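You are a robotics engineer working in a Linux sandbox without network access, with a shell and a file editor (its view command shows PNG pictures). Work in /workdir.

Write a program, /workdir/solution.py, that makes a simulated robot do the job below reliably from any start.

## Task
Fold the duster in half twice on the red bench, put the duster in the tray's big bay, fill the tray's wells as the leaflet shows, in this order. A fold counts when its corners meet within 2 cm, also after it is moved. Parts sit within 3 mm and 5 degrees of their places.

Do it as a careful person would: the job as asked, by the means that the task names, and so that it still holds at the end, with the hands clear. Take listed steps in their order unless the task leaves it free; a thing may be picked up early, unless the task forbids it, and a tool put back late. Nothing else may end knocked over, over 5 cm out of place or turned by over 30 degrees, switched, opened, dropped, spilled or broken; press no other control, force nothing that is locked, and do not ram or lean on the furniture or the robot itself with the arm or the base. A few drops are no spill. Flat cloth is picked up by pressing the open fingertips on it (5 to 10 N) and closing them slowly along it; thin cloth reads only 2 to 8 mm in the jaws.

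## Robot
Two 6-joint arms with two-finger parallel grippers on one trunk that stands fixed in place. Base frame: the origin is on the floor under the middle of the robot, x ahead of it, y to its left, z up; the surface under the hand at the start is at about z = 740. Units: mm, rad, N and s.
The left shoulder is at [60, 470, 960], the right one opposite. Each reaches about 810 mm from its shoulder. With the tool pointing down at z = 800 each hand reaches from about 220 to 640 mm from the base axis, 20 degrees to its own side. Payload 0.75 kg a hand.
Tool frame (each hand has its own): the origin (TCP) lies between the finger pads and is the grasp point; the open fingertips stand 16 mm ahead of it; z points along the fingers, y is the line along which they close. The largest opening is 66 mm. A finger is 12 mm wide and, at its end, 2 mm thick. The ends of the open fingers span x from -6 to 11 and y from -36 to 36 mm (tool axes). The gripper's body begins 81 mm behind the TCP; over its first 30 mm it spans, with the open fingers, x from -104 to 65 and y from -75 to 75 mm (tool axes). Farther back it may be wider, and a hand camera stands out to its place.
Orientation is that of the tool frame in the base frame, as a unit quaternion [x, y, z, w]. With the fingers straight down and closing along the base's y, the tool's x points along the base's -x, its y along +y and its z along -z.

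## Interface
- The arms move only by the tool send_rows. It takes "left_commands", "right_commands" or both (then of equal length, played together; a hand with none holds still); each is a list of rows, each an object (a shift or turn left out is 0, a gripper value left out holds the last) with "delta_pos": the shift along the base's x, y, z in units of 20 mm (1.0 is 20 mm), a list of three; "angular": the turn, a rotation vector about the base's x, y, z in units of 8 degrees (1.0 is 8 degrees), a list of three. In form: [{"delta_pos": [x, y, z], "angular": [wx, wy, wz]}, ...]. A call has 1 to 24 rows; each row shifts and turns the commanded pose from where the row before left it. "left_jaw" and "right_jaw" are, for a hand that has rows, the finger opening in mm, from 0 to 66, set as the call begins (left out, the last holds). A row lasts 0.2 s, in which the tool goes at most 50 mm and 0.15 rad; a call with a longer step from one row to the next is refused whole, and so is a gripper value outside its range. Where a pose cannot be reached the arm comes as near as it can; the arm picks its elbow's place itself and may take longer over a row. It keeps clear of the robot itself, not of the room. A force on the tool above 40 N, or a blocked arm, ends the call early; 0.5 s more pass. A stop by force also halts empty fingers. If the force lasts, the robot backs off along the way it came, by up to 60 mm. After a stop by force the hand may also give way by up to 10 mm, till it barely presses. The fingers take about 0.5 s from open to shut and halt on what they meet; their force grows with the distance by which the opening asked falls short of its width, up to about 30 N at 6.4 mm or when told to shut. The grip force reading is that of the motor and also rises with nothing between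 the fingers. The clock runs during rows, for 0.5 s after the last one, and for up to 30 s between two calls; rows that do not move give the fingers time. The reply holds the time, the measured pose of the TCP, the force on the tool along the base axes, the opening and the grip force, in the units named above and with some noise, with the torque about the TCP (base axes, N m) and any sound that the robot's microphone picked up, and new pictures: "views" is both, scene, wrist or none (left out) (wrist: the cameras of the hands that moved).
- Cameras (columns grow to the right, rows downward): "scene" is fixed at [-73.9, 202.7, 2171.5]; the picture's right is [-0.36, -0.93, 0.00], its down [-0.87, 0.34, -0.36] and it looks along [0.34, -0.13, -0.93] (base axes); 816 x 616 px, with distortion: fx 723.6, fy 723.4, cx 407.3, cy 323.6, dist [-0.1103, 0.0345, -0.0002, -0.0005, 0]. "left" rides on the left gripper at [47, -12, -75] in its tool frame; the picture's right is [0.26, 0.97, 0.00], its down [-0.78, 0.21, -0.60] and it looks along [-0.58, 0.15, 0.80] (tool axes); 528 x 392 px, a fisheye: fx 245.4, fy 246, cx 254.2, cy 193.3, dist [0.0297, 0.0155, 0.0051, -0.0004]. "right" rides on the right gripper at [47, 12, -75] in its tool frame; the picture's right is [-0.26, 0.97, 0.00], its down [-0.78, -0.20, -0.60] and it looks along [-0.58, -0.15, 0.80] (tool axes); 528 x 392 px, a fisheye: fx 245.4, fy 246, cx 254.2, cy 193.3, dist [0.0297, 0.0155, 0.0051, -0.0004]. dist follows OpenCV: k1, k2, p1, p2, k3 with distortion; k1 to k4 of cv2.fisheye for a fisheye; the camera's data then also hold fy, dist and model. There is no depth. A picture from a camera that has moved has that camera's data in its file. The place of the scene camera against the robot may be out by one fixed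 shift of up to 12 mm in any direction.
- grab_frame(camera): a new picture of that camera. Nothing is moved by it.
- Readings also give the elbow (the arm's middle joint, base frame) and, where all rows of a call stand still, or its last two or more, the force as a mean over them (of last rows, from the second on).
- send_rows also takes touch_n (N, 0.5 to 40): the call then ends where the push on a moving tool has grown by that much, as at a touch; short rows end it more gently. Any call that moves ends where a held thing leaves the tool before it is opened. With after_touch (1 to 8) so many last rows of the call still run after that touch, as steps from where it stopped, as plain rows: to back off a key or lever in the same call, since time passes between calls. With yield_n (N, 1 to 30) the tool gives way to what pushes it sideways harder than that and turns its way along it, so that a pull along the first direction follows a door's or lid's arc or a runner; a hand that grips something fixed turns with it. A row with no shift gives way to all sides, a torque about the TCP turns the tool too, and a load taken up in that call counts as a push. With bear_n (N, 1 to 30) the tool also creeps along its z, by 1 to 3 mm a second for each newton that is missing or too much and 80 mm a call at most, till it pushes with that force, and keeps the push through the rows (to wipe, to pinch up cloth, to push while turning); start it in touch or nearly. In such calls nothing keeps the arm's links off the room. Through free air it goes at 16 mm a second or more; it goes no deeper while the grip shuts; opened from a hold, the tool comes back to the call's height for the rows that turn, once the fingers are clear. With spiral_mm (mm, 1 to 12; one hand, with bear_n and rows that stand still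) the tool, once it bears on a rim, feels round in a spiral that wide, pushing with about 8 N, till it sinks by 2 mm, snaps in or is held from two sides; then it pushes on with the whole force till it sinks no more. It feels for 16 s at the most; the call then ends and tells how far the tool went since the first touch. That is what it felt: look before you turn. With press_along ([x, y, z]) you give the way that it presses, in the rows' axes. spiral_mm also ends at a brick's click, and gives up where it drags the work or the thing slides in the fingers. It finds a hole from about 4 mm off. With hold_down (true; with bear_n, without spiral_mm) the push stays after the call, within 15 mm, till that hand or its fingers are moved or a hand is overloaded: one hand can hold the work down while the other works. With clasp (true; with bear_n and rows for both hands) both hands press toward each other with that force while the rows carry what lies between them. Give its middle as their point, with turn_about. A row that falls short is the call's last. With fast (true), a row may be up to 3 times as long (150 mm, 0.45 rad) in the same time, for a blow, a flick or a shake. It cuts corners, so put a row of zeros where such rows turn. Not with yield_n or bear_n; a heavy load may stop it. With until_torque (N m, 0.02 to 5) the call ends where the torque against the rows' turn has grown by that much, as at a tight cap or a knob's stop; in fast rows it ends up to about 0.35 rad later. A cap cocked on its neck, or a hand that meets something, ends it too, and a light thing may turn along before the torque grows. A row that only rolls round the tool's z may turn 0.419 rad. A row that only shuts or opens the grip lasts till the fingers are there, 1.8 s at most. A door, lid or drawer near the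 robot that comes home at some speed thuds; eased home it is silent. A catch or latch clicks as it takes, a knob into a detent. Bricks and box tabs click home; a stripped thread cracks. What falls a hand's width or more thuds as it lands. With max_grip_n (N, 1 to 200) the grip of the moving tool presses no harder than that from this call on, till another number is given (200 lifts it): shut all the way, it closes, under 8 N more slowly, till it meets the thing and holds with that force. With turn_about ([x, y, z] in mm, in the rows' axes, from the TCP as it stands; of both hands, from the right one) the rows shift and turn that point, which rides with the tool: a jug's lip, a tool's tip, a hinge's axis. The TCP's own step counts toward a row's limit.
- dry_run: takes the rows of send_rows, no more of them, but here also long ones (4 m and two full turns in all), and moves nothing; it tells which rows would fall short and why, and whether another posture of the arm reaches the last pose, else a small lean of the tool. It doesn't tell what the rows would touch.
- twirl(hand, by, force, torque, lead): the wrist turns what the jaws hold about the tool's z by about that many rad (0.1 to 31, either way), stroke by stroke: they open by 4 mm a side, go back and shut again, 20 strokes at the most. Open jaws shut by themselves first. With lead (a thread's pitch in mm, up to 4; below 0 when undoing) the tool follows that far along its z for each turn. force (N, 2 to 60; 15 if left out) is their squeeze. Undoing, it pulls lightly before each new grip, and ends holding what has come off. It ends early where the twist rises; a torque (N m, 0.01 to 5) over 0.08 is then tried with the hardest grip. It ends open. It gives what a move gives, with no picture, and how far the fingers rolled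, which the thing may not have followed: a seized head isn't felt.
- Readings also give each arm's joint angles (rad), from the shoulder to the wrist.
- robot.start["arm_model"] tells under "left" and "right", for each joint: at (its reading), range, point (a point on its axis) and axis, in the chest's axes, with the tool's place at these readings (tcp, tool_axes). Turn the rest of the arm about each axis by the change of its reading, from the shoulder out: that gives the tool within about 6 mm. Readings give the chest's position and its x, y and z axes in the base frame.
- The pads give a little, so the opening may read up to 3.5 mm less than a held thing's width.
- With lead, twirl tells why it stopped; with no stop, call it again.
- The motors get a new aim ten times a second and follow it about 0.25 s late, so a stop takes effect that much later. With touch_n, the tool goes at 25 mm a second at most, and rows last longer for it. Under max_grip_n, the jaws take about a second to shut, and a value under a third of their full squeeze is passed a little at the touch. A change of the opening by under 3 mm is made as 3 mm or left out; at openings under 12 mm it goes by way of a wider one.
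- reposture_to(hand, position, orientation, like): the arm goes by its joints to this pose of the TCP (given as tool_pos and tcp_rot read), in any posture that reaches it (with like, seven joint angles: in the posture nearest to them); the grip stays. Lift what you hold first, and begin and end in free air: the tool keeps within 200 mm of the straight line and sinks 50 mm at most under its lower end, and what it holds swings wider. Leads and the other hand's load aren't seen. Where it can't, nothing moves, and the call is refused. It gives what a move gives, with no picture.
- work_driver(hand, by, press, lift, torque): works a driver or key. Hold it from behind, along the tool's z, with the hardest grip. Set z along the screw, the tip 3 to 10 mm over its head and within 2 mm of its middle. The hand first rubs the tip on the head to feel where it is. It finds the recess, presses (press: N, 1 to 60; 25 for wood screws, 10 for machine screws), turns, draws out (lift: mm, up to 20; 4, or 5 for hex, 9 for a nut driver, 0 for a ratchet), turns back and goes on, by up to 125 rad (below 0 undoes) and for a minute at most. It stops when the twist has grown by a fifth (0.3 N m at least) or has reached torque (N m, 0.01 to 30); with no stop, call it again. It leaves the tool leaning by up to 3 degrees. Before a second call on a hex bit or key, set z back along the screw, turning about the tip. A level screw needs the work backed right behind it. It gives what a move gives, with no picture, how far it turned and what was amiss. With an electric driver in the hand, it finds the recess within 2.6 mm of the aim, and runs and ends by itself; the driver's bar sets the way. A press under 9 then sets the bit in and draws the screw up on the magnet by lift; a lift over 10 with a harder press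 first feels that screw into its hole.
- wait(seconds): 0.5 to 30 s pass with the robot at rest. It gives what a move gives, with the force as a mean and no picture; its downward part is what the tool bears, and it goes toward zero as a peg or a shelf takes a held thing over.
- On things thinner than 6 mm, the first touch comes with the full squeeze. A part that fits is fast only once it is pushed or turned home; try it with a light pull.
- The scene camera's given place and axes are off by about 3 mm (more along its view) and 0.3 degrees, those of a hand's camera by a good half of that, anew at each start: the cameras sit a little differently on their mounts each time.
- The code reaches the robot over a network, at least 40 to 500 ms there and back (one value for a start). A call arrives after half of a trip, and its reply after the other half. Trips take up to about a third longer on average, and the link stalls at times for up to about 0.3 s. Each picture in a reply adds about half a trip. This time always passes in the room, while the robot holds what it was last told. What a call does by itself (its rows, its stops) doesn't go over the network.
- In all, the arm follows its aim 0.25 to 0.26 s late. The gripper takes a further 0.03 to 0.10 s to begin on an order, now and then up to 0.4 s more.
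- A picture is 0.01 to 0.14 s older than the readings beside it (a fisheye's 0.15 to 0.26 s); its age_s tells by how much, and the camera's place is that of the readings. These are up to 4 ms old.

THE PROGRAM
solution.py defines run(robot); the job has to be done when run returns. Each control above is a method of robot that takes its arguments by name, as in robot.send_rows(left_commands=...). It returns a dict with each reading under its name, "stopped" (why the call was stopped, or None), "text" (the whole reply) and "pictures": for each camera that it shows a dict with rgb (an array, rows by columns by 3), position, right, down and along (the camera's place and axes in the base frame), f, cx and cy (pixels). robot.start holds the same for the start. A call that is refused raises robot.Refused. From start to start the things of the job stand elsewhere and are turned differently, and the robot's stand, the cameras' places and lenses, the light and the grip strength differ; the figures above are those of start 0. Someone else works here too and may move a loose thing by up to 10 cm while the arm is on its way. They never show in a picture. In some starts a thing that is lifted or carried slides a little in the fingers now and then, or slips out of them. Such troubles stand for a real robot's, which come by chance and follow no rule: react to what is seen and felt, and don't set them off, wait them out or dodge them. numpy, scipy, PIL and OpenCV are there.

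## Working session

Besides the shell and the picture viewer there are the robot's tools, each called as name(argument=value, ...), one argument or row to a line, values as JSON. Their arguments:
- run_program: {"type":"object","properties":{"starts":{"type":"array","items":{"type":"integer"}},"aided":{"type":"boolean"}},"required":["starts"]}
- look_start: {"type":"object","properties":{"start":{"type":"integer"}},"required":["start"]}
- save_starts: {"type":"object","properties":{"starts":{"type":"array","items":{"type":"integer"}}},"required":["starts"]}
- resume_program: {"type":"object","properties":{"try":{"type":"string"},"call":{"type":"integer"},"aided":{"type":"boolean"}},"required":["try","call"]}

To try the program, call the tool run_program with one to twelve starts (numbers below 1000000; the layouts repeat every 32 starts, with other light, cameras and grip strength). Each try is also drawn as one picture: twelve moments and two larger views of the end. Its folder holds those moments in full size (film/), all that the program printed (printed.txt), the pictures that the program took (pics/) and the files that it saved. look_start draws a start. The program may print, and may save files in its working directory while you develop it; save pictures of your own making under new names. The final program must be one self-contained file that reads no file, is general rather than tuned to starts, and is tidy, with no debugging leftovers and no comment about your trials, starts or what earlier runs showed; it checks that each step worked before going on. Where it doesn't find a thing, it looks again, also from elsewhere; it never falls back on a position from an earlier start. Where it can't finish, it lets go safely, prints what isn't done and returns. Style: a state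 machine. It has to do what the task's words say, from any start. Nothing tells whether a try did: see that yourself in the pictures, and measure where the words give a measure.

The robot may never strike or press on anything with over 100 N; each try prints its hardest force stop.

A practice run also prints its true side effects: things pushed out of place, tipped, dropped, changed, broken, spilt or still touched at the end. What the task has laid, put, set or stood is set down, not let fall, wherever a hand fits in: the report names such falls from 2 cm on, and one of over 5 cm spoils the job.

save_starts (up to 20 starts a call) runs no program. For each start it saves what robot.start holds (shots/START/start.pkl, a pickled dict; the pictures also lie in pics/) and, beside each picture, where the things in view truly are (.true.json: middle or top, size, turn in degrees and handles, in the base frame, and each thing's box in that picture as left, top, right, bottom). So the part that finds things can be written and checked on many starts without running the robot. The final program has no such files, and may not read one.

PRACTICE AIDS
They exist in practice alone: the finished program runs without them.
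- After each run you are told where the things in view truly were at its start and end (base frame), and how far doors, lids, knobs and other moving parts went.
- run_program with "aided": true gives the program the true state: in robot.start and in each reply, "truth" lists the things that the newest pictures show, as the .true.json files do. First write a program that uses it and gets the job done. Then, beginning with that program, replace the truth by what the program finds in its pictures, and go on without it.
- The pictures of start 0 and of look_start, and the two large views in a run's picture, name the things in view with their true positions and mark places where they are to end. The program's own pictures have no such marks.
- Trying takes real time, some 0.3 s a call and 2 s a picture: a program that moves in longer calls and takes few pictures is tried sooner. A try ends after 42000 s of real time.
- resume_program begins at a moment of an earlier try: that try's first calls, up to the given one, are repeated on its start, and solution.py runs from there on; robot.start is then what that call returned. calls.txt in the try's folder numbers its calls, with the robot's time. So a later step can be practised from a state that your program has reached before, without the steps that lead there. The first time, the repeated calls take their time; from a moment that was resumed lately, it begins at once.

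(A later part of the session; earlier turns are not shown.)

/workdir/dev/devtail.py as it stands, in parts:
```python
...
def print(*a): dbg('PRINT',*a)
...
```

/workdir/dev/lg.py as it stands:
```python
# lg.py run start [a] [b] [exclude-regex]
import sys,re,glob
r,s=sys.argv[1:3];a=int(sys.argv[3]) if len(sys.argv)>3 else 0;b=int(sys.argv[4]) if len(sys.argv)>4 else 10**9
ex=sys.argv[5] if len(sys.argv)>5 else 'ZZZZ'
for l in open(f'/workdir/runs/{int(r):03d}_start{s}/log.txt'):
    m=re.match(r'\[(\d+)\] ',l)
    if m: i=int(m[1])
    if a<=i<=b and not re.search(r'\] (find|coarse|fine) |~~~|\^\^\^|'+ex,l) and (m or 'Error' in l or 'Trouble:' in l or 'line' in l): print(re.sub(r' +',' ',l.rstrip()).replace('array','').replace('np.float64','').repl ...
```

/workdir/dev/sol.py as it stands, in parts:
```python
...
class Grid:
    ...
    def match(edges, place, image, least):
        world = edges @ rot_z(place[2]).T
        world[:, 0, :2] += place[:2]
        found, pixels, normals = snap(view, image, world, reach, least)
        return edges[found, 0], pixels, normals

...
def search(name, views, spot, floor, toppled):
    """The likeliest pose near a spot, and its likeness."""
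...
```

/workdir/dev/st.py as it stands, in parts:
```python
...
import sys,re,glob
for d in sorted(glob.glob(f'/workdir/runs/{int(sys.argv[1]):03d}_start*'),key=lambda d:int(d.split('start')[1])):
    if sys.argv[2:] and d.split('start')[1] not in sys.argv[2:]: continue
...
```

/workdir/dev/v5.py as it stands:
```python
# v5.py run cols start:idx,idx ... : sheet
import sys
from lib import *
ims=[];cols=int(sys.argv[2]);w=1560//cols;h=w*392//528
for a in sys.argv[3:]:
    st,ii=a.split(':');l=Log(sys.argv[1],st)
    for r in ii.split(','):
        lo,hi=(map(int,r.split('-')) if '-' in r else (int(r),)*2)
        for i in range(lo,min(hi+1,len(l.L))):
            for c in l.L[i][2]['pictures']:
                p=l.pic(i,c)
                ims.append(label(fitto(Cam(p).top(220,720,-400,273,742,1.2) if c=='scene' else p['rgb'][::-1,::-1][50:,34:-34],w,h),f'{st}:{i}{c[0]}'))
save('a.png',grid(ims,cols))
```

run_program(
  starts=[41,50,53,54,36,37,38,39,40,42],
  aided=true,
)

```text
start 41: the program ran to its end; ended at 545 s after 311 calls; force stops 0; side effects: care cloth is still touched; picture: runs/050_start41/film.png
truly, at the start (base frame, mm): duster middle [566.0, -36.0, 757.0], its own corners [[491.0, 70.0, 743.0], [550.0, 9.0, 741.0], [670.0, -139.0, 741.0], [524.0, -24.0, 776.0]], 21% lying open; red bench top [690.0, -50.0, 740.0], turned -90.0 degrees; tray's big bay top [631.0, -355.0, 748.0], turned -90.0 degrees; oil bottle middle [477.0, 84.0, 785.0], turned -81.0 degrees; beeswax tin middle [706.0, 173.0, 758.0], turned -22.0 degrees; soap bottle middle [541.0, 240.0, 785.0], turned 150.0 degrees; black filler stick middle [568.0, 92.0, 768.0], turned -81.0 degrees; red filler stick middle [491.0, 404.0, 768.0], turned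 -154.0 degrees; cream filler stick middle [694.0, 355.0, 768.0], turned 36.0 degrees; cork rubber middle [588.0, 355.0, 765.0], turned -76.0 degrees; wooden kit tray middle [568.0, -355.0, 756.0], turned -90.0 degrees
truly, at the end (base frame, mm): duster middle [474.0, 123.0, 750.0], its own corners [[426.0, 222.0, 743.0], [436.0, 197.0, 769.0], [432.0, 213.0, 769.0], [447.0, 206.0, 742.0]], 22% lying open; red bench top [690.0, -50.0, 740.0], turned -90.0 degrees; tray's big bay top [631.0, -355.0, 748.0], turned -90.0 degrees; oil bottle middle [415.0, 399.0, 785.0], turned -53.0 degrees; beeswax tin middle [718.0, 501.0, 758.0], turned -19.0 degrees; soap bottle middle [615.0, 341.0, 785.0], turned 168.0 degrees; black filler stick middle [513.0, 501.0, 768.0], turned 3.0 degrees; red filler stick middle [491.0, 404.0, 768.0], turned -154.0 degrees; cream filler stick middle [694.0, 355.0, 768.0], turned 36.0 degrees; cork rubber middle [592.0, 461.0, 765.0], turned -90.0 degrees; wooden kit tray middle [568.0, -355.0, 756.0], turned -90.0 degrees
~~~~~~~^^^^^^^
TypeError: <run_path>.Arm.spell() argument after * must be an iterable, not NoneType

start 50: the program ran to its end; ended at 1211 s after 774 calls; force stops 0; side effects: none; picture: runs/050_start50/film.png
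truly, at the start (base frame, mm): duster middle [531.0, -23.0, 756.0], its own corners [[486.0, 87.0, 741.0], [523.0, -11.0, 741.0], [608.0, -186.0, 741.0], [490.0, 13.0, 743.0]], 29% lying open; red bench top [640.0, -50.0, 740.0], turned -90.0 degrees; tray's big bay top [581.0, -355.0, 748.0], turned -90.0 degrees; oil bottle middle [527.0, 276.0, 785.0], turned 114.0 degrees; beeswax tin middle [413.0, 464.0, 758.0], turned -5.0 degrees; soap bottle middle [644.0, 410.0, 785.0], turned -152.0 degrees; black filler stick middle [677.0, 143.0, 768.0], turned -142.0 degrees; red filler stick middle [519.0, 166.0, 768.0], turned -74.0 degrees; cream filler stick middle [758.0, 321.0, 768.0], turned -99.0 degrees; cork rubber middle [412.0, 259.0, 765.0], turned 180.0 degrees; wooden kit tray middle [518.0, -355.0, 756.0], turned -90.0 degrees
truly, at the end (base frame, mm): duster middle [581.0, -381.0, 752.0], its own corners [[508.0, -305.0, 750.0], [509.0, -311.0, 759.0], [510.0, -317.0, 759.0], [506.0, -304.0, 749.0]], 25% lying open; tray's big bay top [579.0, -358.0, 748.0], turned -90.0 degrees; oil bottle middle [436.0, -291.0, 793.0], turned 71.0 degrees; beeswax tin middle [437.0, -358.0, 766.0], turned -61.0 degrees; soap bottle middle [437.0, -426.0, 793.0], turned 161.0 degrees; black filler stick middle [685.0, 486.0, 768.0], turned -131.0 degrees; red filler stick middle [523.0, 463.0, 768.0], turned -3.0 degrees; cream filler stick middle [758.0, 321.0, 768.0], turned -99.0 degrees; cork rubber middle [366.0, -197.0, 765.0], turned 132.0 degrees; wooden kit tray middle [516.0, -359.0, 756.0], turned -90.0 degrees

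start 53: the program ran to its end; ended at 1209 s after 699 calls; force stops 0; side effects: none; picture: runs/050_start53/film.png
truly, at the start (base frame, mm): duster middle [623.0, -59.0, 757.0], its own corners [[571.0, 30.0, 741.0], [616.0, -45.0, 741.0], [713.0, -195.0, 741.0], [572.0, -4.0, 768.0]], 25% lying open; red bench top [640.0, -50.0, 740.0], turned -90.0 degrees; tray's big bay top [581.0, -355.0, 748.0], turned -90.0 degrees; oil bottle middle [707.0, 234.0, 785.0], turned 40.0 degrees; beeswax tin middle [457.0, 79.0, 758.0], turned 98.0 degrees; soap bottle middle [686.0, 149.0, 785.0], turned 84.0 degrees; black filler stick middle [498.0, 291.0, 768.0], turned -166.0 degrees; red filler stick middle [344.0, 390.0, 768.0], turned -56.0 degrees; cream filler stick middle [428.0, 244.0, 768.0], turned 144.0 degrees; cork rubber middle [359.0, 288.0, 765.0], turned 159.0 degrees; wooden kit tray middle [518.0, -355.0, 756.0], turned -90.0 degrees
truly, at the end (base frame, mm): duster middle [586.0, -375.0, 753.0], its own corners [[512.0, -288.0, 753.0], [569.0, -355.0, 774.0], [523.0, -296.0, 755.0], [515.0, -291.0, 753.0]], 25% lying open; red bench top [640.0, -50.0, 740.0], turned -90.0 degrees; tray's big bay top [579.0, -357.0, 748.0], turned -90.0 degrees; oil bottle middle [436.0, -289.0, 793.0], turned 2.0 degrees; beeswax tin middle [436.0, -355.0, 766.0], turned 79.0 degrees; soap bottle middle [436.0, -423.0, 793.0], turned 13.0 degrees; black filler stick middle [501.0, 464.0, 768.0], turned -179.0 degrees; red filler stick middle [364.0, -15.0, 768.0], turned -60.0 degrees; cream filler stick middle [371.0, -362.0, 776.0], turned 90.0 degrees; cork rubber middle [370.0, -421.0, 773.0], turned 90.0 degrees; wooden kit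 tray middle [516.0, -356.0, 756.0], turned -90.0 degrees

start 54: the program ran to its end; ended at 1292 s after 899 calls; force stops 0; side effects: none; picture: runs/050_start54/film.png
truly, at the start (base frame, mm): duster middle [506.0, 67.0, 755.0], its own corners [[482.0, 208.0, 742.0], [515.0, 98.0, 741.0], [614.0, -60.0, 741.0], [429.0, 93.0, 741.0]], 28% lying open; red bench top [590.0, 50.0, 740.0], turned -90.0 degrees; tray's big bay top [531.0, -255.0, 748.0], turned -90.0 degrees; oil bottle middle [442.0, 487.0, 785.0], turned 83.0 degrees; beeswax tin middle [616.0, 336.0, 758.0], turned 38.0 degrees; soap bottle middle [311.0, 432.0, 785.0], turned 178.0 degrees; black filler stick middle [522.0, 355.0, 768.0], turned 7.0 degrees; red filler stick middle [478.0, 411.0, 768.0], turned -10.0 degrees; cream filler stick middle [396.0, 343.0, 768.0], turned 170.0 degrees; cork rubber middle [633.0, 427.0, 765.0], turned 68.0 degrees; wooden kit tray middle [468.0, -255.0, 756.0], turned -90.0 degrees
truly, at the end (base frame, mm): duster middle [537.0, -274.0, 753.0], its own corners [[472.0, -178.0, 751.0], [494.0, -183.0, 757.0], [480.0, -190.0, 756.0], [482.0, -196.0, 764.0]], 25% lying open; red bench top [590.0, 50.0, 740.0], turned -90.0 degrees; tray's big bay top [528.0, -261.0, 748.0], turned -82.0 degrees; oil bottle middle [377.0, -213.0, 793.0], turned 33.0 degrees; beeswax tin middle [387.0, -281.0, 766.0], turned -33.0 degrees; soap bottle middle [396.0, -348.0, 793.0], turned 140.0 degrees; black filler stick middle [313.0, -104.0, 768.0], turned -36.0 degrees; red filler stick middle [316.0, -255.0, 776.0], turned -85.0 degrees; cream filler stick middle [322.0, -296.0, 776.0], turned 97.0 degrees; cork rubber middle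 [331.0, -355.0, 773.0], turned 98.0 degrees; wooden kit tray middle [465.0, -270.0, 756.0], turned -82.0 degrees

start 36: the program ran to its end; ended at 1218 s after 891 calls; force stops 0; side effects: none; picture: runs/050_start36/film.png
truly, at the start (base frame, mm): duster middle [565.0, -54.0, 757.0], its own corners [[480.0, 28.0, 741.0], [552.0, -52.0, 741.0], [697.0, -179.0, 741.0], [504.0, -21.0, 755.0]], 28% lying open; red bench top [640.0, -100.0, 740.0], turned -90.0 degrees; tray's big bay top [581.0, -405.0, 748.0], turned -90.0 degrees; oil bottle middle [621.0, 299.0, 785.0], turned -147.0 degrees; beeswax tin middle [512.0, 137.0, 758.0], turned -15.0 degrees; soap bottle middle [367.0, 132.0, 785.0], turned 89.0 degrees; black filler stick middle [439.0, 316.0, 768.0], turned 103.0 degrees; red filler stick middle [578.0, 360.0, 768.0], turned 30.0 degrees; cream filler stick middle [612.0, 224.0, 768.0], turned 61.0 degrees; cork rubber middle [336.0, 281.0, 765.0], turned 176.0 degrees; wooden kit tray middle [518.0, -405.0, 756.0], turned -90.0 degrees
truly, at the end (base frame, mm): duster middle [597.0, -428.0, 754.0], its own corners [[515.0, -353.0, 755.0], [568.0, -421.0, 758.0], [532.0, -369.0, 772.0], [524.0, -355.0, 755.0]], 25% lying open; red bench top [640.0, -100.0, 740.0], turned -90.0 degrees; tray's big bay top [566.0, -405.0, 748.0], turned -86.0 degrees; oil bottle middle [418.0, -347.0, 793.0], turned 172.0 degrees; beeswax tin middle [424.0, -413.0, 766.0], turned -30.0 degrees; soap bottle middle [427.0, -481.0, 793.0], turned 89.0 degrees; black filler stick middle [440.0, 463.0, 768.0], turned 86.0 degrees; red filler stick middle [352.0, -374.0, 778.0], turned -176.0 degrees; cream filler stick middle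 [358.0, -424.0, 776.0], turned 93.0 degrees; cork rubber middle [362.0, -484.0, 773.0], turned 94.0 degrees; wooden kit tray middle [503.0, -409.0, 756.0], turned -86.0 degrees

start 37: the program ran to its end; ended at 1378 s after 891 calls; force stops 0; side effects: none; picture: runs/050_start37/film.png
truly, at the start (base frame, mm): duster middle [592.0, 29.0, 756.0], its own corners [[552.0, 136.0, 741.0], [588.0, 42.0, 741.0], [671.0, -122.0, 741.0], [517.0, 56.0, 741.0]], 30% lying open; red bench top [640.0, 0.0, 740.0], turned -90.0 degrees; tray's big bay top [581.0, -305.0, 748.0], turned -90.0 degrees; oil bottle middle [447.0, 431.0, 785.0], turned -155.0 degrees; beeswax tin middle [666.0, 414.0, 758.0], turned -17.0 degrees; soap bottle middle [567.0, 413.0, 785.0], turned 164.0 degrees; black filler stick middle [423.0, 226.0, 768.0], turned 161.0 degrees; red filler stick middle [379.0, 504.0, 768.0], turned -71.0 degrees; cream filler stick middle [472.0, 175.0, 768.0], turned 56.0 degrees; cork rubber middle [694.0, 305.0, 765.0], turned 119.0 degrees; wooden kit tray middle [518.0, -305.0, 756.0], turned -90.0 degrees
truly, at the end (base frame, mm): duster middle [596.0, -336.0, 757.0], its own corners [[519.0, -261.0, 749.0], [591.0, -327.0, 753.0], [543.0, -252.0, 766.0], [527.0, -264.0, 750.0]], 22% lying open; red bench top [640.0, 0.0, 740.0], turned -90.0 degrees; tray's big bay top [574.0, -305.0, 748.0], turned -87.0 degrees; oil bottle middle [428.0, -245.0, 793.0], turned 160.0 degrees; beeswax tin middle [432.0, -313.0, 766.0], turned -31.0 degrees; soap bottle middle [436.0, -380.0, 793.0], turned 120.0 degrees; black filler stick middle [347.0, -115.0, 749.0], turned 135.0 degrees; red filler stick middle [364.0, -280.0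, 776.0], turned -174.0 degrees; cream filler stick middle [367.0, -323.0, 776.0], turned 4.0 degrees; cork rubber middle [370.0, -382.0, 773.0], turned 93.0 degrees; wooden kit tray middle [511.0, -308.0, 756.0], turned -87.0 degrees

start 38: the program ran to its end; ended at 741 s after 328 calls; force stops 0; side effects: none; picture: runs/050_start38/film.png
truly, at the start (base frame, mm): duster middle [509.0, -80.0, 757.0], its own corners [[474.0, 30.0, 741.0], [503.0, -68.0, 741.0], [572.0, -231.0, 741.0], [477.0, -55.0, 748.0]], 26% lying open; red bench top [590.0, -100.0, 740.0], turned -90.0 degrees; tray's big bay top [531.0, -405.0, 748.0], turned -90.0 degrees; oil bottle middle [542.0, 347.0, 785.0], turned 70.0 degrees; beeswax tin middle [394.0, 71.0, 758.0], turned 31.0 degrees; soap bottle middle [561.0, 267.0, 785.0], turned -111.0 degrees; black filler stick middle [503.0, 169.0, 768.0], turned -102.0 degrees; red filler stick middle [324.0, 51.0, 768.0], turned 113.0 degrees; cream filler stick middle [348.0, 201.0, 768.0], turned 115.0 degrees; cork rubber middle [352.0, 289.0, 765.0], turned -64.0 degrees; wooden kit tray middle [468.0, -405.0, 756.0], turned -90.0 degrees
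truly, at the end (base frame, mm): duster middle [445.0, 35.0, 742.0], its own corners [[289.0, 195.0, 747.0], [291.0, -118.0, 741.0], [587.0, -114.0, 756.0], [591.0, 182.0, 757.0]], 94% lying open; tray's big bay top [531.0, -405.0, 748.0], turned -90.0 degrees; oil bottle middle [542.0, 347.0, 785.0], turned 70.0 degrees; beeswax tin middle [578.0, 459.0, 758.0], turned 80.0 degrees; soap bottle middle [614.0, 378.0, 785.0], turned -90.0 degrees; black filler stick middle [495.0, 458.0, 768.0], turned -90.0 degrees; red filler stick middle [436.0, 360.0, 768.0], turned 162.0 degrees; cream filler stick middle [356.0, 379.0, 768.0], turned 163.0 degrees; cork rubber middle [352.0, 459.0, 765.0], turned -2.0 degrees; wooden kit tray middle [468.0, -405.0, 756.0], turned -90.0 degrees

start 39: the program ran to its end; ended at 1210 s after 853 calls; force stops 0; side effects: none; picture: runs/050_start39/film.png
truly, at the start (base frame, mm): duster middle [546.0, -59.0, 755.0], its own corners [[518.0, 63.0, 741.0], [527.0, -48.0, 741.0], [599.0, -208.0, 741.0], [496.0, -30.0, 741.0]], 28% lying open; red bench top [590.0, -100.0, 740.0], turned -90.0 degrees; tray's big bay top [531.0, -405.0, 748.0], turned -90.0 degrees; oil bottle middle [466.0, 360.0, 785.0], turned -125.0 degrees; beeswax tin middle [400.0, 249.0, 758.0], turned 131.0 degrees; soap bottle middle [343.0, 121.0, 785.0], turned -89.0 degrees; black filler stick middle [297.0, 83.0, 768.0], turned -37.0 degrees; red filler stick middle [578.0, 195.0, 768.0], turned -107.0 degrees; cream filler stick middle [284.0, 295.0, 768.0], turned -112.0 degrees; cork rubber middle [652.0, 320.0, 765.0], turned -153.0 degrees
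truly, at the end (base frame, mm): duster middle [538.0, -426.0, 755.0], its own corners [[462.0, -326.0, 752.0], [528.0, -460.0, 752.0], [482.0, -334.0, 756.0], [468.0, -336.0, 752.0]], 27% lying open; red bench top [590.0, -100.0, 740.0], turned -90.0 degrees; tray's big bay top [522.0, -405.0, 748.0], turned -91.0 degrees; oil bottle middle [379.0, -336.0, 793.0], turned -163.0 degrees; beeswax tin middle [380.0, -403.0, 766.0], turned 84.0 degrees; soap bottle middle [378.0, -471.0, 793.0], turned -109.0 degrees; black filler stick middle [295.0, 379.0, 768.0], turned -111.0 degrees; red filler stick middle [575.0, 459.0, 768.0], turned -92.0 degrees; cream filler stick middle [320.0, -401.0, 773.0], turned -33.0 degrees; cork rubber middle [320.0, -469.0, 776.0], turned 89.0 degrees; wooden kit tray middle [459.0, -404.0, 756.0], turned -91.0 degrees

start 40: the program ran to its end; ended at 1266 s after 752 calls; force stops 0; side effects: none; picture: runs/050_start40/film.png
truly, at the start (base frame, mm): duster middle [464.0, -52.0, 754.0], its own corners [[415.0, 53.0, 741.0], [449.0, -40.0, 741.0], [539.0, -192.0, 741.0], [389.0, -39.0, 741.0]], 30% lying open; red bench top [590.0, -50.0, 740.0], turned -90.0 degrees; tray's big bay top [531.0, -355.0, 748.0], turned -90.0 degrees; oil bottle middle [400.0, 338.0, 785.0], turned 55.0 degrees; beeswax tin middle [608.0, 210.0, 758.0], turned 46.0 degrees; soap bottle middle [370.0, 473.0, 785.0], turned 122.0 degrees; black filler stick middle [321.0, 300.0, 768.0], turned 111.0 degrees; red filler stick middle [473.0, 304.0, 768.0], turned 1.0 degrees; cream filler stick middle [670.0, 167.0, 768.0], turned 5.0 degrees; cork rubber middle [379.0, 192.0, 765.0], turned -99.0 degrees; wooden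 kit tray middle [468.0, -355.0, 756.0], turned -90.0 degrees
truly, at the end (base frame, mm): duster middle [556.0, -357.0, 755.0], its own corners [[495.0, -254.0, 754.0], [490.0, -298.0, 761.0], [521.0, -260.0, 760.0], [511.0, -265.0, 752.0]], 25% lying open; red bench top [590.0, -50.0, 740.0], turned -90.0 degrees; tray's big bay top [531.0, -355.0, 748.0], turned -90.0 degrees; oil bottle middle [388.0, -286.0, 793.0], turned 19.0 degrees; beeswax tin middle [388.0, -356.0, 766.0], turned 17.0 degrees; soap bottle middle [388.0, -424.0, 793.0], turned 65.0 degrees; black filler stick middle [312.0, 398.0, 768.0], turned 73.0 degrees; red filler stick middle [472.0, 458.0, 768.0], turned -2.0 degrees; cream filler stick middle [323.0, -360.0, 776.0], turned -90.0 degrees; cork rubber middle [323.0, -422.0, 773.0], turned -90.0 degrees; wooden kit tray middle [468.0, -355.0, 756.0], turned -90.0 degrees

start 42: the program ran to its end; ended at 1244 s after 866 calls; force stops 1, the hardest at 40 N; side effects: none; picture: runs/050_start42/film.png
truly, at the start (base frame, mm): duster middle [499.0, 65.0, 754.0], its own corners [[417.0, 141.0, 741.0], [467.0, 45.0, 741.0], [614.0, -48.0, 741.0], [439.0, 87.0, 763.0]], 28% lying open; red bench top [590.0, 0.0, 740.0], turned -90.0 degrees; tray's big bay top [531.0, -305.0, 748.0], turned -90.0 degrees; oil bottle middle [690.0, 176.0, 785.0], turned 150.0 degrees; beeswax tin middle [459.0, 516.0, 758.0], turned 24.0 degrees; soap bottle middle [603.0, 442.0, 785.0], turned 71.0 degrees; black filler stick middle [543.0, 288.0, 768.0], turned -166.0 degrees; red filler stick middle [363.0, 277.0, 768.0], turned 127.0 degrees; cream filler stick middle [579.0, 365.0, 768.0], turned 99.0 degrees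; cork rubber middle [664.0, 379.0, 765.0], turned -111.0 degrees; wooden kit tray middle [468.0, -305.0, 756.0], turned -90.0 degrees
truly, at the end (base frame, mm): duster middle [536.0, -326.0, 755.0], its own corners [[460.0, -241.0, 751.0], [473.0, -261.0, 770.0], [476.0, -245.0, 765.0], [468.0, -247.0, 752.0]], 25% lying open; red bench top [590.0, 0.0, 740.0], turned -90.0 degrees; tray's big bay top [523.0, -321.0, 748.0], turned -92.0 degrees; oil bottle middle [382.0, -249.0, 793.0], turned 96.0 degrees; beeswax tin middle [380.0, -318.0, 766.0], turned -46.0 degrees; soap bottle middle [378.0, -385.0, 793.0], turned 13.0 degrees; black filler stick middle [515.0, 438.0, 768.0], turned 178.0 degrees; red filler stick middle [354.0, -122.0, 749.0], turned 139.0 degrees; cream filler stick middle [314.0, -322.0, 776.0], turned -2.0 degrees; cork rubber middle [319.0, -381.0, 776.0], turned -92.0 degrees; wooden kit tray middle [460.0, -320.0, 756.0], turned -92.0 degrees
```

```bash
cd /workdir/dev; sed -i "s/if n in('read_duster','next_part','survey','check_strip','check_packet')/if n in('read_duster','next_part','survey','check_strip','check_packet','clear_lane','hand_over')/" st.py; python3 st.py 50
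```

```text
## 36 |find_@38 0.28 0.28 |shake@158 0.90 |F1@209 b5 b2 b0 b0 0.51 |F2@241 b3 b2 0.26[35 25 62 30] |stow@266 0.25 |stow@286 |check@302 0.24[21 9 69 16] |seat:bee@328 |seat:soa@391 |seat:oil@444 |seat:cor@549 |seat:cre@596 |seat:red@667 !red filler stick does not sit in its well |check:red@830 |find_:red@839 |seat:soa@856 !cream filler stick is not in its well; red f
## 37 |find_@38 0.30 0.30 |shake@83 !duster could not be lifted 0.30 |shake@98 0.39 |shake@146 0.83 |F1@197 b3 b2 b1 b7 0.51 |F2@229 b1 b1 0.25[36 27 64 32] |stow@254 0.24 |stow@275 0.24 |stow@298 |check@315 0.21[38 9 32] |seat:bee@342 |seat:soa@385 |seat:oil@428 |seat:cor@474 |seat:cre@520 |seat:red@624 |seat:bla@666 !black filler stick does not go into its well |check:bla@864 |find_:bla@874 !cork rubber is not in its well; red filler s
## 38 |find_@41 0.26 0.26 |shake@159 !duster is not where it was 0.26 |shake@169 0.90 |F1@224 b5 b2 b2 b11 !duster's trailing edge did not lie flat 0.95 |F1@261 b2 b1 b1 b10 !duster's trailing edge did not lie flat 0.94 |F1@297 b3 b2 b1 b4 !duster's trailing edge did not lie flat !duster is not folded and in big bay; beeswax
## 39 |find_@41 0.28 0.28 |shake@137 0.89 |F1@185 b5 b2 b2 b11 0.50 |F2@217 b1 b2 0.26[20 25 22] |stow@242 0.26 |stow@261 |check@279 0.25[21 12 15] |seat:bee@304 |seat:soa@347 |seat:oil@398 |seat:cor@443 |seat:cre@504 !cream filler stick does not sit in its well |check:cre@629 |find_:cre@634 |seat:cor@651 !right hand has no way to grasp cork rubber |check:cor@661 |find_:cor@667 |seat:cor@684 !jaws did not shut squarely on cork rubber |check:cor@699 |find_:cor@705 |seat:bee@722 !beeswax tin does not keep still |check:bee@739 |find_:bee@745 !right hand has no way to grasp cream filler  |find_:cre@763 !right hand has no way to grasp cream filler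  |find_:cre@776 !right hand has no way to grasp cream filler  |find_:cre@789 !right hand has no way to grasp cream filler  |find_:cre@802 !right hand has no way to grasp cream filler  |find_:cre@815 !right hand has no way to grasp cream filler  |find_:cre@828 !right hand has no way to grasp cream filler  |find_:cre@841 !cream filler stick is not in its well; red f
## 40 |find_@38 0.30 0.30 |shake@155 0.79 0.79 |F1@232 b4 b2 b1 b4 0.50 |F2@264 b1 b1 0.27[41 32 19 40 33 25] |stow@289 0.25 |stow@310 |check@325 0.24[39 32 20 46 32 19] |seat:bee@351 |seat:soa@396 |seat:oil@444 |seat:cor@489 |seat:cre@533 !cream filler stick does not sit in its well |check:cre@573 |find_:cre@579 |seat:bee@596 !right hand has no way to grasp beeswax tin |check:bee@608 |find_:bee@614 |seat:bee@631 !beeswax tin does not keep still |check:bee@650 |find_:bee@656 |seat:bee@673 !beeswax tin does not keep still |check:bee@692 |find_:bee@698 |seat:bee@715 !beeswax tin does not keep still |check:bee@734 |find_:bee@740 !red filler stick is not in its well; black f
## 41 |find_@38 0.21 !black filler stick does not keep still |find_:bla@75 0.21 0.21 |shake@174 0.87 |F1@222 b5 b2 b2 b1 0.50 |F2@255 b1 b1 0.26[31 22 26 15 31 33] |stow@280 0.25 |stow@299 TypeError: <run_path>.Arm.spell() argument after * must be an iterable, not NoneType
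## 42 |find_@38 0.28 0.28 |shake@87 0.82 0.82 |F1@165 b5 b2 b2 b7 0.50 |F2@197 b0 b2 0.25[32 20 16 13 26 17] |stow@223 0.26 |stow@244 |check@263 0.23[31 23 9 17 25 18] |seat:bee@289 |seat:soa@337 |seat:oil@386 |seat:cor@430 !cork rubber does not sit in its well |check:cor@463 |find_:cor@469 |seat:cre@506 !cream filler stick does not sit in its well |check:cre@548 |find_:cre@558 |seat:cre@575 !cream filler stick slipped out of right hand |check:cre@593 |find_:cre@602 |seat:red@639 FORCE@695 !tray is not where it was |check:red@796 |find_:red@806 |seat:cre@823 !jaws did not shut squarely on cream filler s |check:cre@840 |find_:cre@849 !beeswax tin is not in its well; cork rubber 
## 50 |find_@38 0.29 0.29 |shake@116 0.77 |sprea@173 0.82 |F1@194 b0 b1 b5 b5 0.49 |F2@227 b2 b4 0.26[17 19 4 2 19 21] |stow@252 0.25 |stow@277 |check@298 0.25[13 17 3 4 16 19] |seat:bee@324 |seat:soa@376 |seat:oil@429 |seat:cor@477 !tray is not where it was |check:cor@559 |find_:cor@568 |seat:cor@585 !tray is not where it was |check:cor@661 |find_:cor@671 |seat:bee@688 !beeswax tin does not keep still |check:bee@705 |find_:bee@714 |seat:bee@731 !beeswax tin does not keep still |check:bee@748 |find_:bee@757 !beeswax tin is not in its well; soap bottle 
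## 53 |find_@38 0.25 0.25 |shake@144 !right hand can't get at duster's corner 0.25 |shake@184 !right hand can't get at duster's corner 0.20 |shake@211 0.81 |sprea@259 !left hand does not hold duster 0.80 |sprea@280 0.79 |F1@303 b4 b6 b6 b2 0.48 |F2@335 b0 b4 0.25[14 4 12] |stow@362 0.25 |stow@382 0.24 |stow@405 |check@424 0.24[26 15 5 12 22 10] |seat:bee@448 |seat:soa@498 |seat:oil@545 |seat:cor@595 |seat:cre@639 !red filler stick is not in its well; black f
## 54 |find_@38 0.28 |shake@48 0.79 |shake@97 0.96 |F1@150 b3 b5 b0 b10 0.50 |F2@182 b1 b2 0.25[15 9 36 13 30 32] |stow@207 0.24 |stow@230 |check@251 0.23[24 15 22 15 17 8] |seat:bee@279 |seat:soa@326 |seat:oil@377 |seat:cor@428 |seat:cre@480 |seat:red@558 |seat:bla@672 !black filler stick does not go into its well |check:bla@873 |find_:bla@882 !soap bottle is not in its well; cork rubber 
```

```bash
cd /workdir/dev; cat > cs.py <<'P'
# cs.py run : true corners at the fold steps
import sys,re,glob
for d in sorted(glob.glob(f'/workdir/runs/{int(sys.argv[1]):03d}_start*')):
    st=None
    for l in open(d+'/log.txt'):
        if 'STATE' in l: st=l.split()[2]
        m=re.match(r'\[(\d+)\] +TRUTH (\w*) (\[\[.*\]\]) \S+ (\[.*?\])',l)
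        if m and re.search(sys.argv[2],(st or '')+' '+m[2]): print(d.split('start')[1],m[1],(st or '')[-5:],m[2],m[3].replace(' ',''),re.sub(r'[ .]+',' ',m[4]))
P
python3 cs.py 50 'once down|check_strip'; python3 lg.py 50 36 209 262 'TRUTH|press|frame' | cut -c1-140
```

```text
36 232 _once down [[314,282,749],[320,-30,741],[351,-19,752],[345,277,745]] [32 35 ]
36 241 strip  [[291,284,750],[282,-29,737],[299,-26,747],[315,279,742]] [26 20 ]
37 220 _once down [[315,278,742],[326,-35,741],[358,-17,766],[346,272,748]] [32 44 ]
37 229 strip  [[311,281,742],[291,-33,741],[306,-32,748],[337,272,744]] [28 17 ]
39 208 _once down [[282,256,747],[300,-56,741],[318,-50,750],[310,252,749]] [28 21 ]
39 217 strip  [[273,260,744],[259,-54,741],[270,-52,753],[296,252,742]] [24 16 ]
40 255 _once down [[276,256,745],[295,-57,741],[317,-50,754],[302,251,751]] [27 26 ]
40 264 strip  [[254,258,745],[256,-56,741],[271,-52,748],[270,250,744]] [18 17 ]
41 246 _once down [[364,307,746],[374,-8,741],[398,-4,758],[397,298,747]] [34 30 ]
41 255 strip  [[347,304,744],[373,-9,741],[384,-8,742],[371,298,742]] [25 11 ]
42 188 _once down [[282,258,744],[296,-55,741],[317,-50,748],[312,255,747]] [30 23 ]
42 197 strip  [[258,260,743],[261,-55,741],[278,-53,745],[273,252,743]] [17 18 ]
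50 218 _once down [[363,276,763],[350,-13,749],[331,-18,743],[342,291,741]] [34 21 ]
50 227 strip  [[346,288,745],[307,-10,742],[296,-15,741],[343,292,741]] [ 6 12 ]
53 326 _once down [[344,294,745],[340,-14,743],[368,11,766],[365,290,760]] [26 44 ]
53 335 strip  [[333,299,743],[301,-13,743],[309,6,758],[338,296,743]] [ 6 25 ]
54 173 _once down [[281,246,743],[303,238,750],[325,-56,757],[300,-67,741]] [24 32 ]
54 182 strip  [[255,244,742],[267,237,746],[282,-62,750],[261,-66,741]] [14 23 ]
[209] see 0.93 [315.1 315.6] [(346,-132,95),(652,-100,82),(646,183,98),(339,183,100)]
[209] STATE fold_once None call 209 t 324
[211] near corner [336.1 181.2 742. ] [-0.8 -2. 0. ] 5.23
[212] near corner [ 345.7 -131.6 742. ] [0.2 1.3 0. ] 1.84
[215] edge left [-1. -0. 0.]
[215] edge right [-2.5 -0.1 0. ]
[221] pinched [1.7,2.0] [([349.4,147.9,756.9]),([356.5,-97.4,756. ])]
[222] go [(1.7,([ 352.,164.,1051.]),-96,10),(2.0,([ 350.,-73.,1053.]),85,17)]
[223] go [(1.7,([ 267.,240.,1053.]),-95,9),(2.0,([ 266.,-1.,1055.]),84,17)]
[225] go [(1.7,([555.,239.,844.]),-96,3),(2.0,([558.,4.,844.]),84,29)]
[226] go [(1.7,([381.,241.,791.]),-96,9),(2.0,([379.,0.,791.]),84,17)]
[227] near corner [319. 276.2 742. ] [ 3.8 -1.3 0. ] 0.44
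[228] near corner [319.5 -29. 742. ] [4.3 7.5 0. ] 0.39
[229] go [(1.7,([356.,241.,763.]),-96,9),(2.0,([357.,3.,760.]),84,17)]
[230] go [(1.7,([351.,243.,747.]),-95,8),(2.0,([351.,4.,748.]),85,18)]
[232] down ['','']
[236] wiped ['','']
[236] STATE check_strip None call 236 t 366
[241] see 0.51 [160.4 322.7] [(284,-30,104),(437,-39,93),(446,284,82),(295,283,91)]
[241] STATE fold_again None call 241 t 374
[243] near corner [292. 279.8 742. ] [-1. -1.5 0. ] 3.27
[244] near corner [279.3 -27.4 742. ] [-2.9 2.4 0. ] 1.85
[247] edge left [-0.2 -4. 0. ]
[250] scoop [-1.6 -0.5 2. ] [-5. 4.4 15.8] -2 21
[256] carried 2.00 True
[258] down [ 1.6 -0.8 14.3]
[261] wiped ['']
[261] STATE check_packet None call 261 t 406
```

```bash
cd /workdir/dev; python3 v5.py 50 5 36:224-235,243-244,255-270
```

```text
(no output)
```

View /workdir/tmp/a.png

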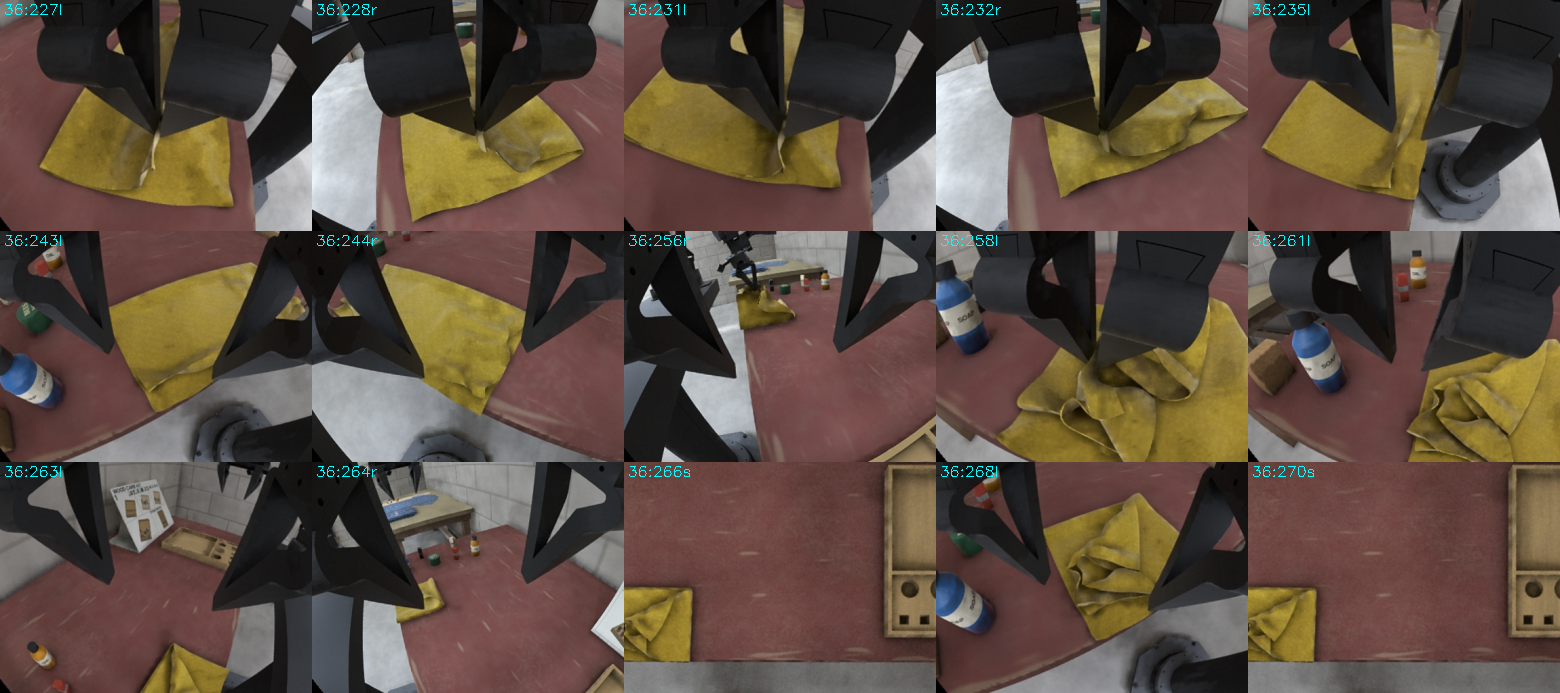

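```bash
cd /workdir/dev; python3 lg.py 50 40 545 575 'carry|frame' | sed 's/held.*//' | cut -c1-110 | paste -sd' ' | sed 's/\[[0-9]*\] tray/\ntray/g; s/\[[0-9]*\] //g'; python3 - <<'P'
import re,glob,numpy as np
np.set_printoptions(precision=1,suppress=True)
for f in sorted(glob.glob('../runs/050*/log.txt')):
    out=[];off=None;E={}
    for l in open(f):
        if 'STATE seat' in l: n=l.split()[3][:3];out.append(' |'+n)
        m=re.search(r'\] +(off|in|felt|TOFF) \[([^]]*)\]',l)
        if 'blocked' in l: out.append('X');off=None
        if m:
            v=np.array(m[2].split(),float)
            if m[1]=='off': off=v;out.append('.')
            elif m[1]=='TOFF' and off is not None and l.split()[-1]=='-90.00': E.setdefault(n,[]).append(off-v)
            elif m[1]=='felt': out.append('s')
    print(f[17:19],''.join(out).replace('......',':'));print('    ',{k:np.median(v[:8],0).round(1).tolist() for k,v in E.items()})
P
```

```text
tray [ 466.3 -353.9 -0.3 0.6] 109 95 off [-1.2 -0.2 10.3] [-0.5 1.4 0.7]  TOFF [-1. -1. 12.] -90.00 
tray [ 466.7 -353.9 -0.2 0.5] 116 105 off [-0.6 -0.8 11.1] [ 0. -0. 0.3]  TOFF [-1. -1. 12.] -90.00 
tray [ 466.2 -353.7 -0.2 0.7] 114 106 off [ 0.7 -0.5 8.6] [ 0.1 0. -0.2]  TOFF [ 0. -1. 10.] -90.00 
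tray [ 466.4 -353.5 -0.2 0.7] 112 103 off [ 0.2 -0.7 6.2] [ 0.2 0.2 -0.3]  TOFF [-1. -1. 8.] -90.00 
tray [ 466.4 -353.5 -0.3 0.5] 108 99 off [0.2 0.1 2.2] [-0.1 0.5 -0.5]  TOFF [-1. 0. 5.] -90.00 in [ 0.7 0. -2.8] [-2.1 -0.5 15. ] blocked TOFF [-1. 0. 0.] -90.00 
tray [ 466.5 -353.6 -0.2 0.8] 123 113 off [-1.9 -1.9 18. ] [-0. 1.8 0. ]  TOFF [-2. -2. 20.] -90.00 
tray [ 466.5 -353.5 -0.2 0.3] 115 108 off [ 0.9 0.2 13.8] [ 0.2 -0.1 -0.4]  TOFF [ 0. 0. 16.] -90.00 
tray [ 466.7 -353.5 -0.2 0.7] 111 106 off [-0. -0.2 6.9] [ 0.3 -0. -0.1]  TOFF [-1. 0. 9.] -90.00 
tray [ 466.5 -353.6 -0.2 0.5] 108 98 off [0.2 0.1 5.4] [0.3 0.1 0. ]  TOFF [-1. 0. 8.] -90.00 in [-0. -0.1 -4.9] [ 1.2 -0.8 2.9] in [ 0.4 0.5 -17. ] [1.2 0.5 3.1] 
tray [ 466.4 -354.1 -0.3 0.5] 128 116 sits cream filler stick 0.27 [ 0.2 0.9 -1.8] 1.20 0.22 0.75 TRUTH [323.0,-360.0,776.0] -90.00 0 PRINT seat: the cream filler stick does not sit in its well STATE check_wells cream filler stick call 573 t 936 
tray score 0.65 
tray check [ 3.6 -1.9 -1.7]
36  |bee:X: |soa: |oil....X.....X.....sX:X....X.....s |cor.... |cre....X....X.... |red.....X.....X:sX....X:X....sX....X....X....sX:X.....X.... |soa:
     {'bee': [-0.1, 0.2, 0.4], 'soa': [1.0, -0.2, -0.8]}
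37  |bee..... |soa.... |oil..... |cor..... |cre....X....X....X....X:X:s |red.... |bla:X:X:sX:X:X:sX:X:X:sX:X:X:sX
     {'bee': [-0.3, 0.2, 0.4], 'soa': [0.6, -0.3, -0.6], 'oil': [-0.1, -0.9, -0.6], 'cor': [1.7, -0.3, -3.0], 'cre': [2.0, 0.2, -2.2], 'red': [1.3, 1.0, -0.8], 'bla': [3.4, 1.2, 0.9]}
38 
     {}
39  |bee.... |soa: |oil.... |cor....X.... |cre....X....X....X:X.....X....sX.....X:X:s |cor |cor |bee
     {'bee': [-1.0, 0.1, 0.7], 'soa': [0.0, 0.0, -1.0], 'oil': [0.4, 0.0, -0.3], 'cor': [0.9, -0.1, -2.6], 'cre': [0.8, 0.4, -1.5]}
40  |bee.... |soa..... |oil..... |cor.... |cre.....X.... |bee |bee |bee |bee
     {'bee': [0.0, 0.2, 0.6], 'soa': [0.6, 0.4, -0.2], 'oil': [0.3, 0.0, -0.8], 'cor': [1.2, 0.7, -2.6], 'cre': [0.8, 0.2, -1.9]}
41 
     {}
42  |bee: |soa..... |oil.... |cor: |cre....X.... |cre |red:X:X:sX:X:X:sX:X:X:sX |cre
     {'bee': [-0.7, -0.3, 1.1], 'soa': [0.7, 0.0, -1.0], 'oil': [-0.3, -0.8, -0.7], 'cor': [4.6, -0.8, 6.7]}
50  |bee.... |soa..... |oil.... |cor:X:X.....sX....X.. |cor:X.....X.....sX..... |bee |bee
     {'bee': [0.0, 0.0, 0.4], 'soa': [0.4, -0.6, -0.8], 'oil': [0.8, -0.6, -0.7], 'cor': [2.5, 33.2, -4.3]}
53  |bee: |soa.... |oil: |cor..... |cre.....X....
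     {'bee': [-0.2, -0.2, 1.2], 'soa': [0.8, -0.4, -0.5], 'oil': [0.6, -0.3, -0.1], 'cor': [1.5, 0.0, -2.9], 'cre': [2.0, 0.1, -2.6]}
54  |bee.... |soa..... |oil..... |cor.... |cre:X:X.... |red.....X....X:X....X:X....s |bla:X:X:sX:X:X:sX:X:X:sX:X:X:sX
     {'bee': [-0.8, 0.1, 0.8], 'soa': [0.3, -0.6, -1.1], 'oil': [-0.2, -0.7, -0.6], 'cor': [1.1, -0.4, -3.0], 'cre': [1.4, 0.4, -1.2], 'red': [3.5, 0.2, -2.5], 'bla': [3.1, 1.7, 1.1]}
```

```bash
cd /workdir; ls; ls dev dev/src; wc -l dev/src/*.py; cat dev/build.sh
```

```text
dev
pics
runs
shots
solution.py
start0
tmp
dev:
a1.py
a2.py
build.sh
cal.py
cl.py
common.py
cs.py
devtail.py
ed.py
exp1.py
exp10.py
exp11.py
exp12.py
exp13.py
exp14.py
exp15.py
exp16.py
exp17.py
exp18.py
exp19.py
exp2.py
exp20.py
exp21.py
exp22.py
exp23.py
exp24.py
exp25.py
exp26.py
exp27.py
exp3.py
exp4.py
exp5.py
exp6.py
exp7.py
exp8.py
exp9.py
fing.py
fit.py
fit2.py
fit3.py
g.npy
h1.py
j1.py
kin.py
lane.py
lf.py
lg.py
lib.py
lint.py
m1.py
mkcal.py
p1.py
p2.py
p3.py
poses.pkl
q1.py
q2.py
q3.py
q4.py
sol.py
src
src_v1
src_v2
src_v3
src_v4
st.py
t1.py
t2.py
t3.py
t4.py
t5.py
t6.py
t7.py
t8.py
v1.py
v2.py
v3.py
v4.py
v5.py

dev/src:
00_head.py
10_geom.py
20_arm.py
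25_mask.py
27_room.py
30_world.py
35_survey.py
40_cloth.py
43_pinch.py
45_fold.py
50_shapes.py
55_parts.py
60_job.py
    48 dev/src/00_head.py
   143 dev/src/10_geom.py
   265 dev/src/20_arm.py
    58 dev/src/25_mask.py
   131 dev/src/27_room.py
   236 dev/src/30_world.py
    93 dev/src/35_survey.py
   211 dev/src/40_cloth.py
   238 dev/src/43_pinch.py
   218 dev/src/45_fold.py
   268 dev/src/50_shapes.py
   297 dev/src/55_parts.py
   296 dev/src/60_job.py
  2502 total
#!/bin/bash
# build.sh [experiment.py]  -> dev build ; build.sh final -> clean build
cd /workdir/dev
python3 - "$@" <<'P'
import sys,glob,re
src='\n\n'.join(open(f).read().rstrip('\n')+'\n' for f in sorted(glob.glob('src/*.py')))
open('sol.py','w').write(src+'\ndef dbg(*a):\n    if VERBOSE: print(*a)\nVERBOSE=False\ndef keep(*a): pass\n')
if sys.argv[1:]==['final']:
    src=''.join(l for l in src.splitlines(True) if not re.match(r'\s*(dbg|keep)\(',l))
    open('../solution.py','w').write(src)
elif sys.argv[1:]:
    open('../solution.py','w').write(src+open('devtail.py').read()+''.join(open(f).read() for f in sys.argv[1:])+'\nrun=_wrap(run)\n')
P
```

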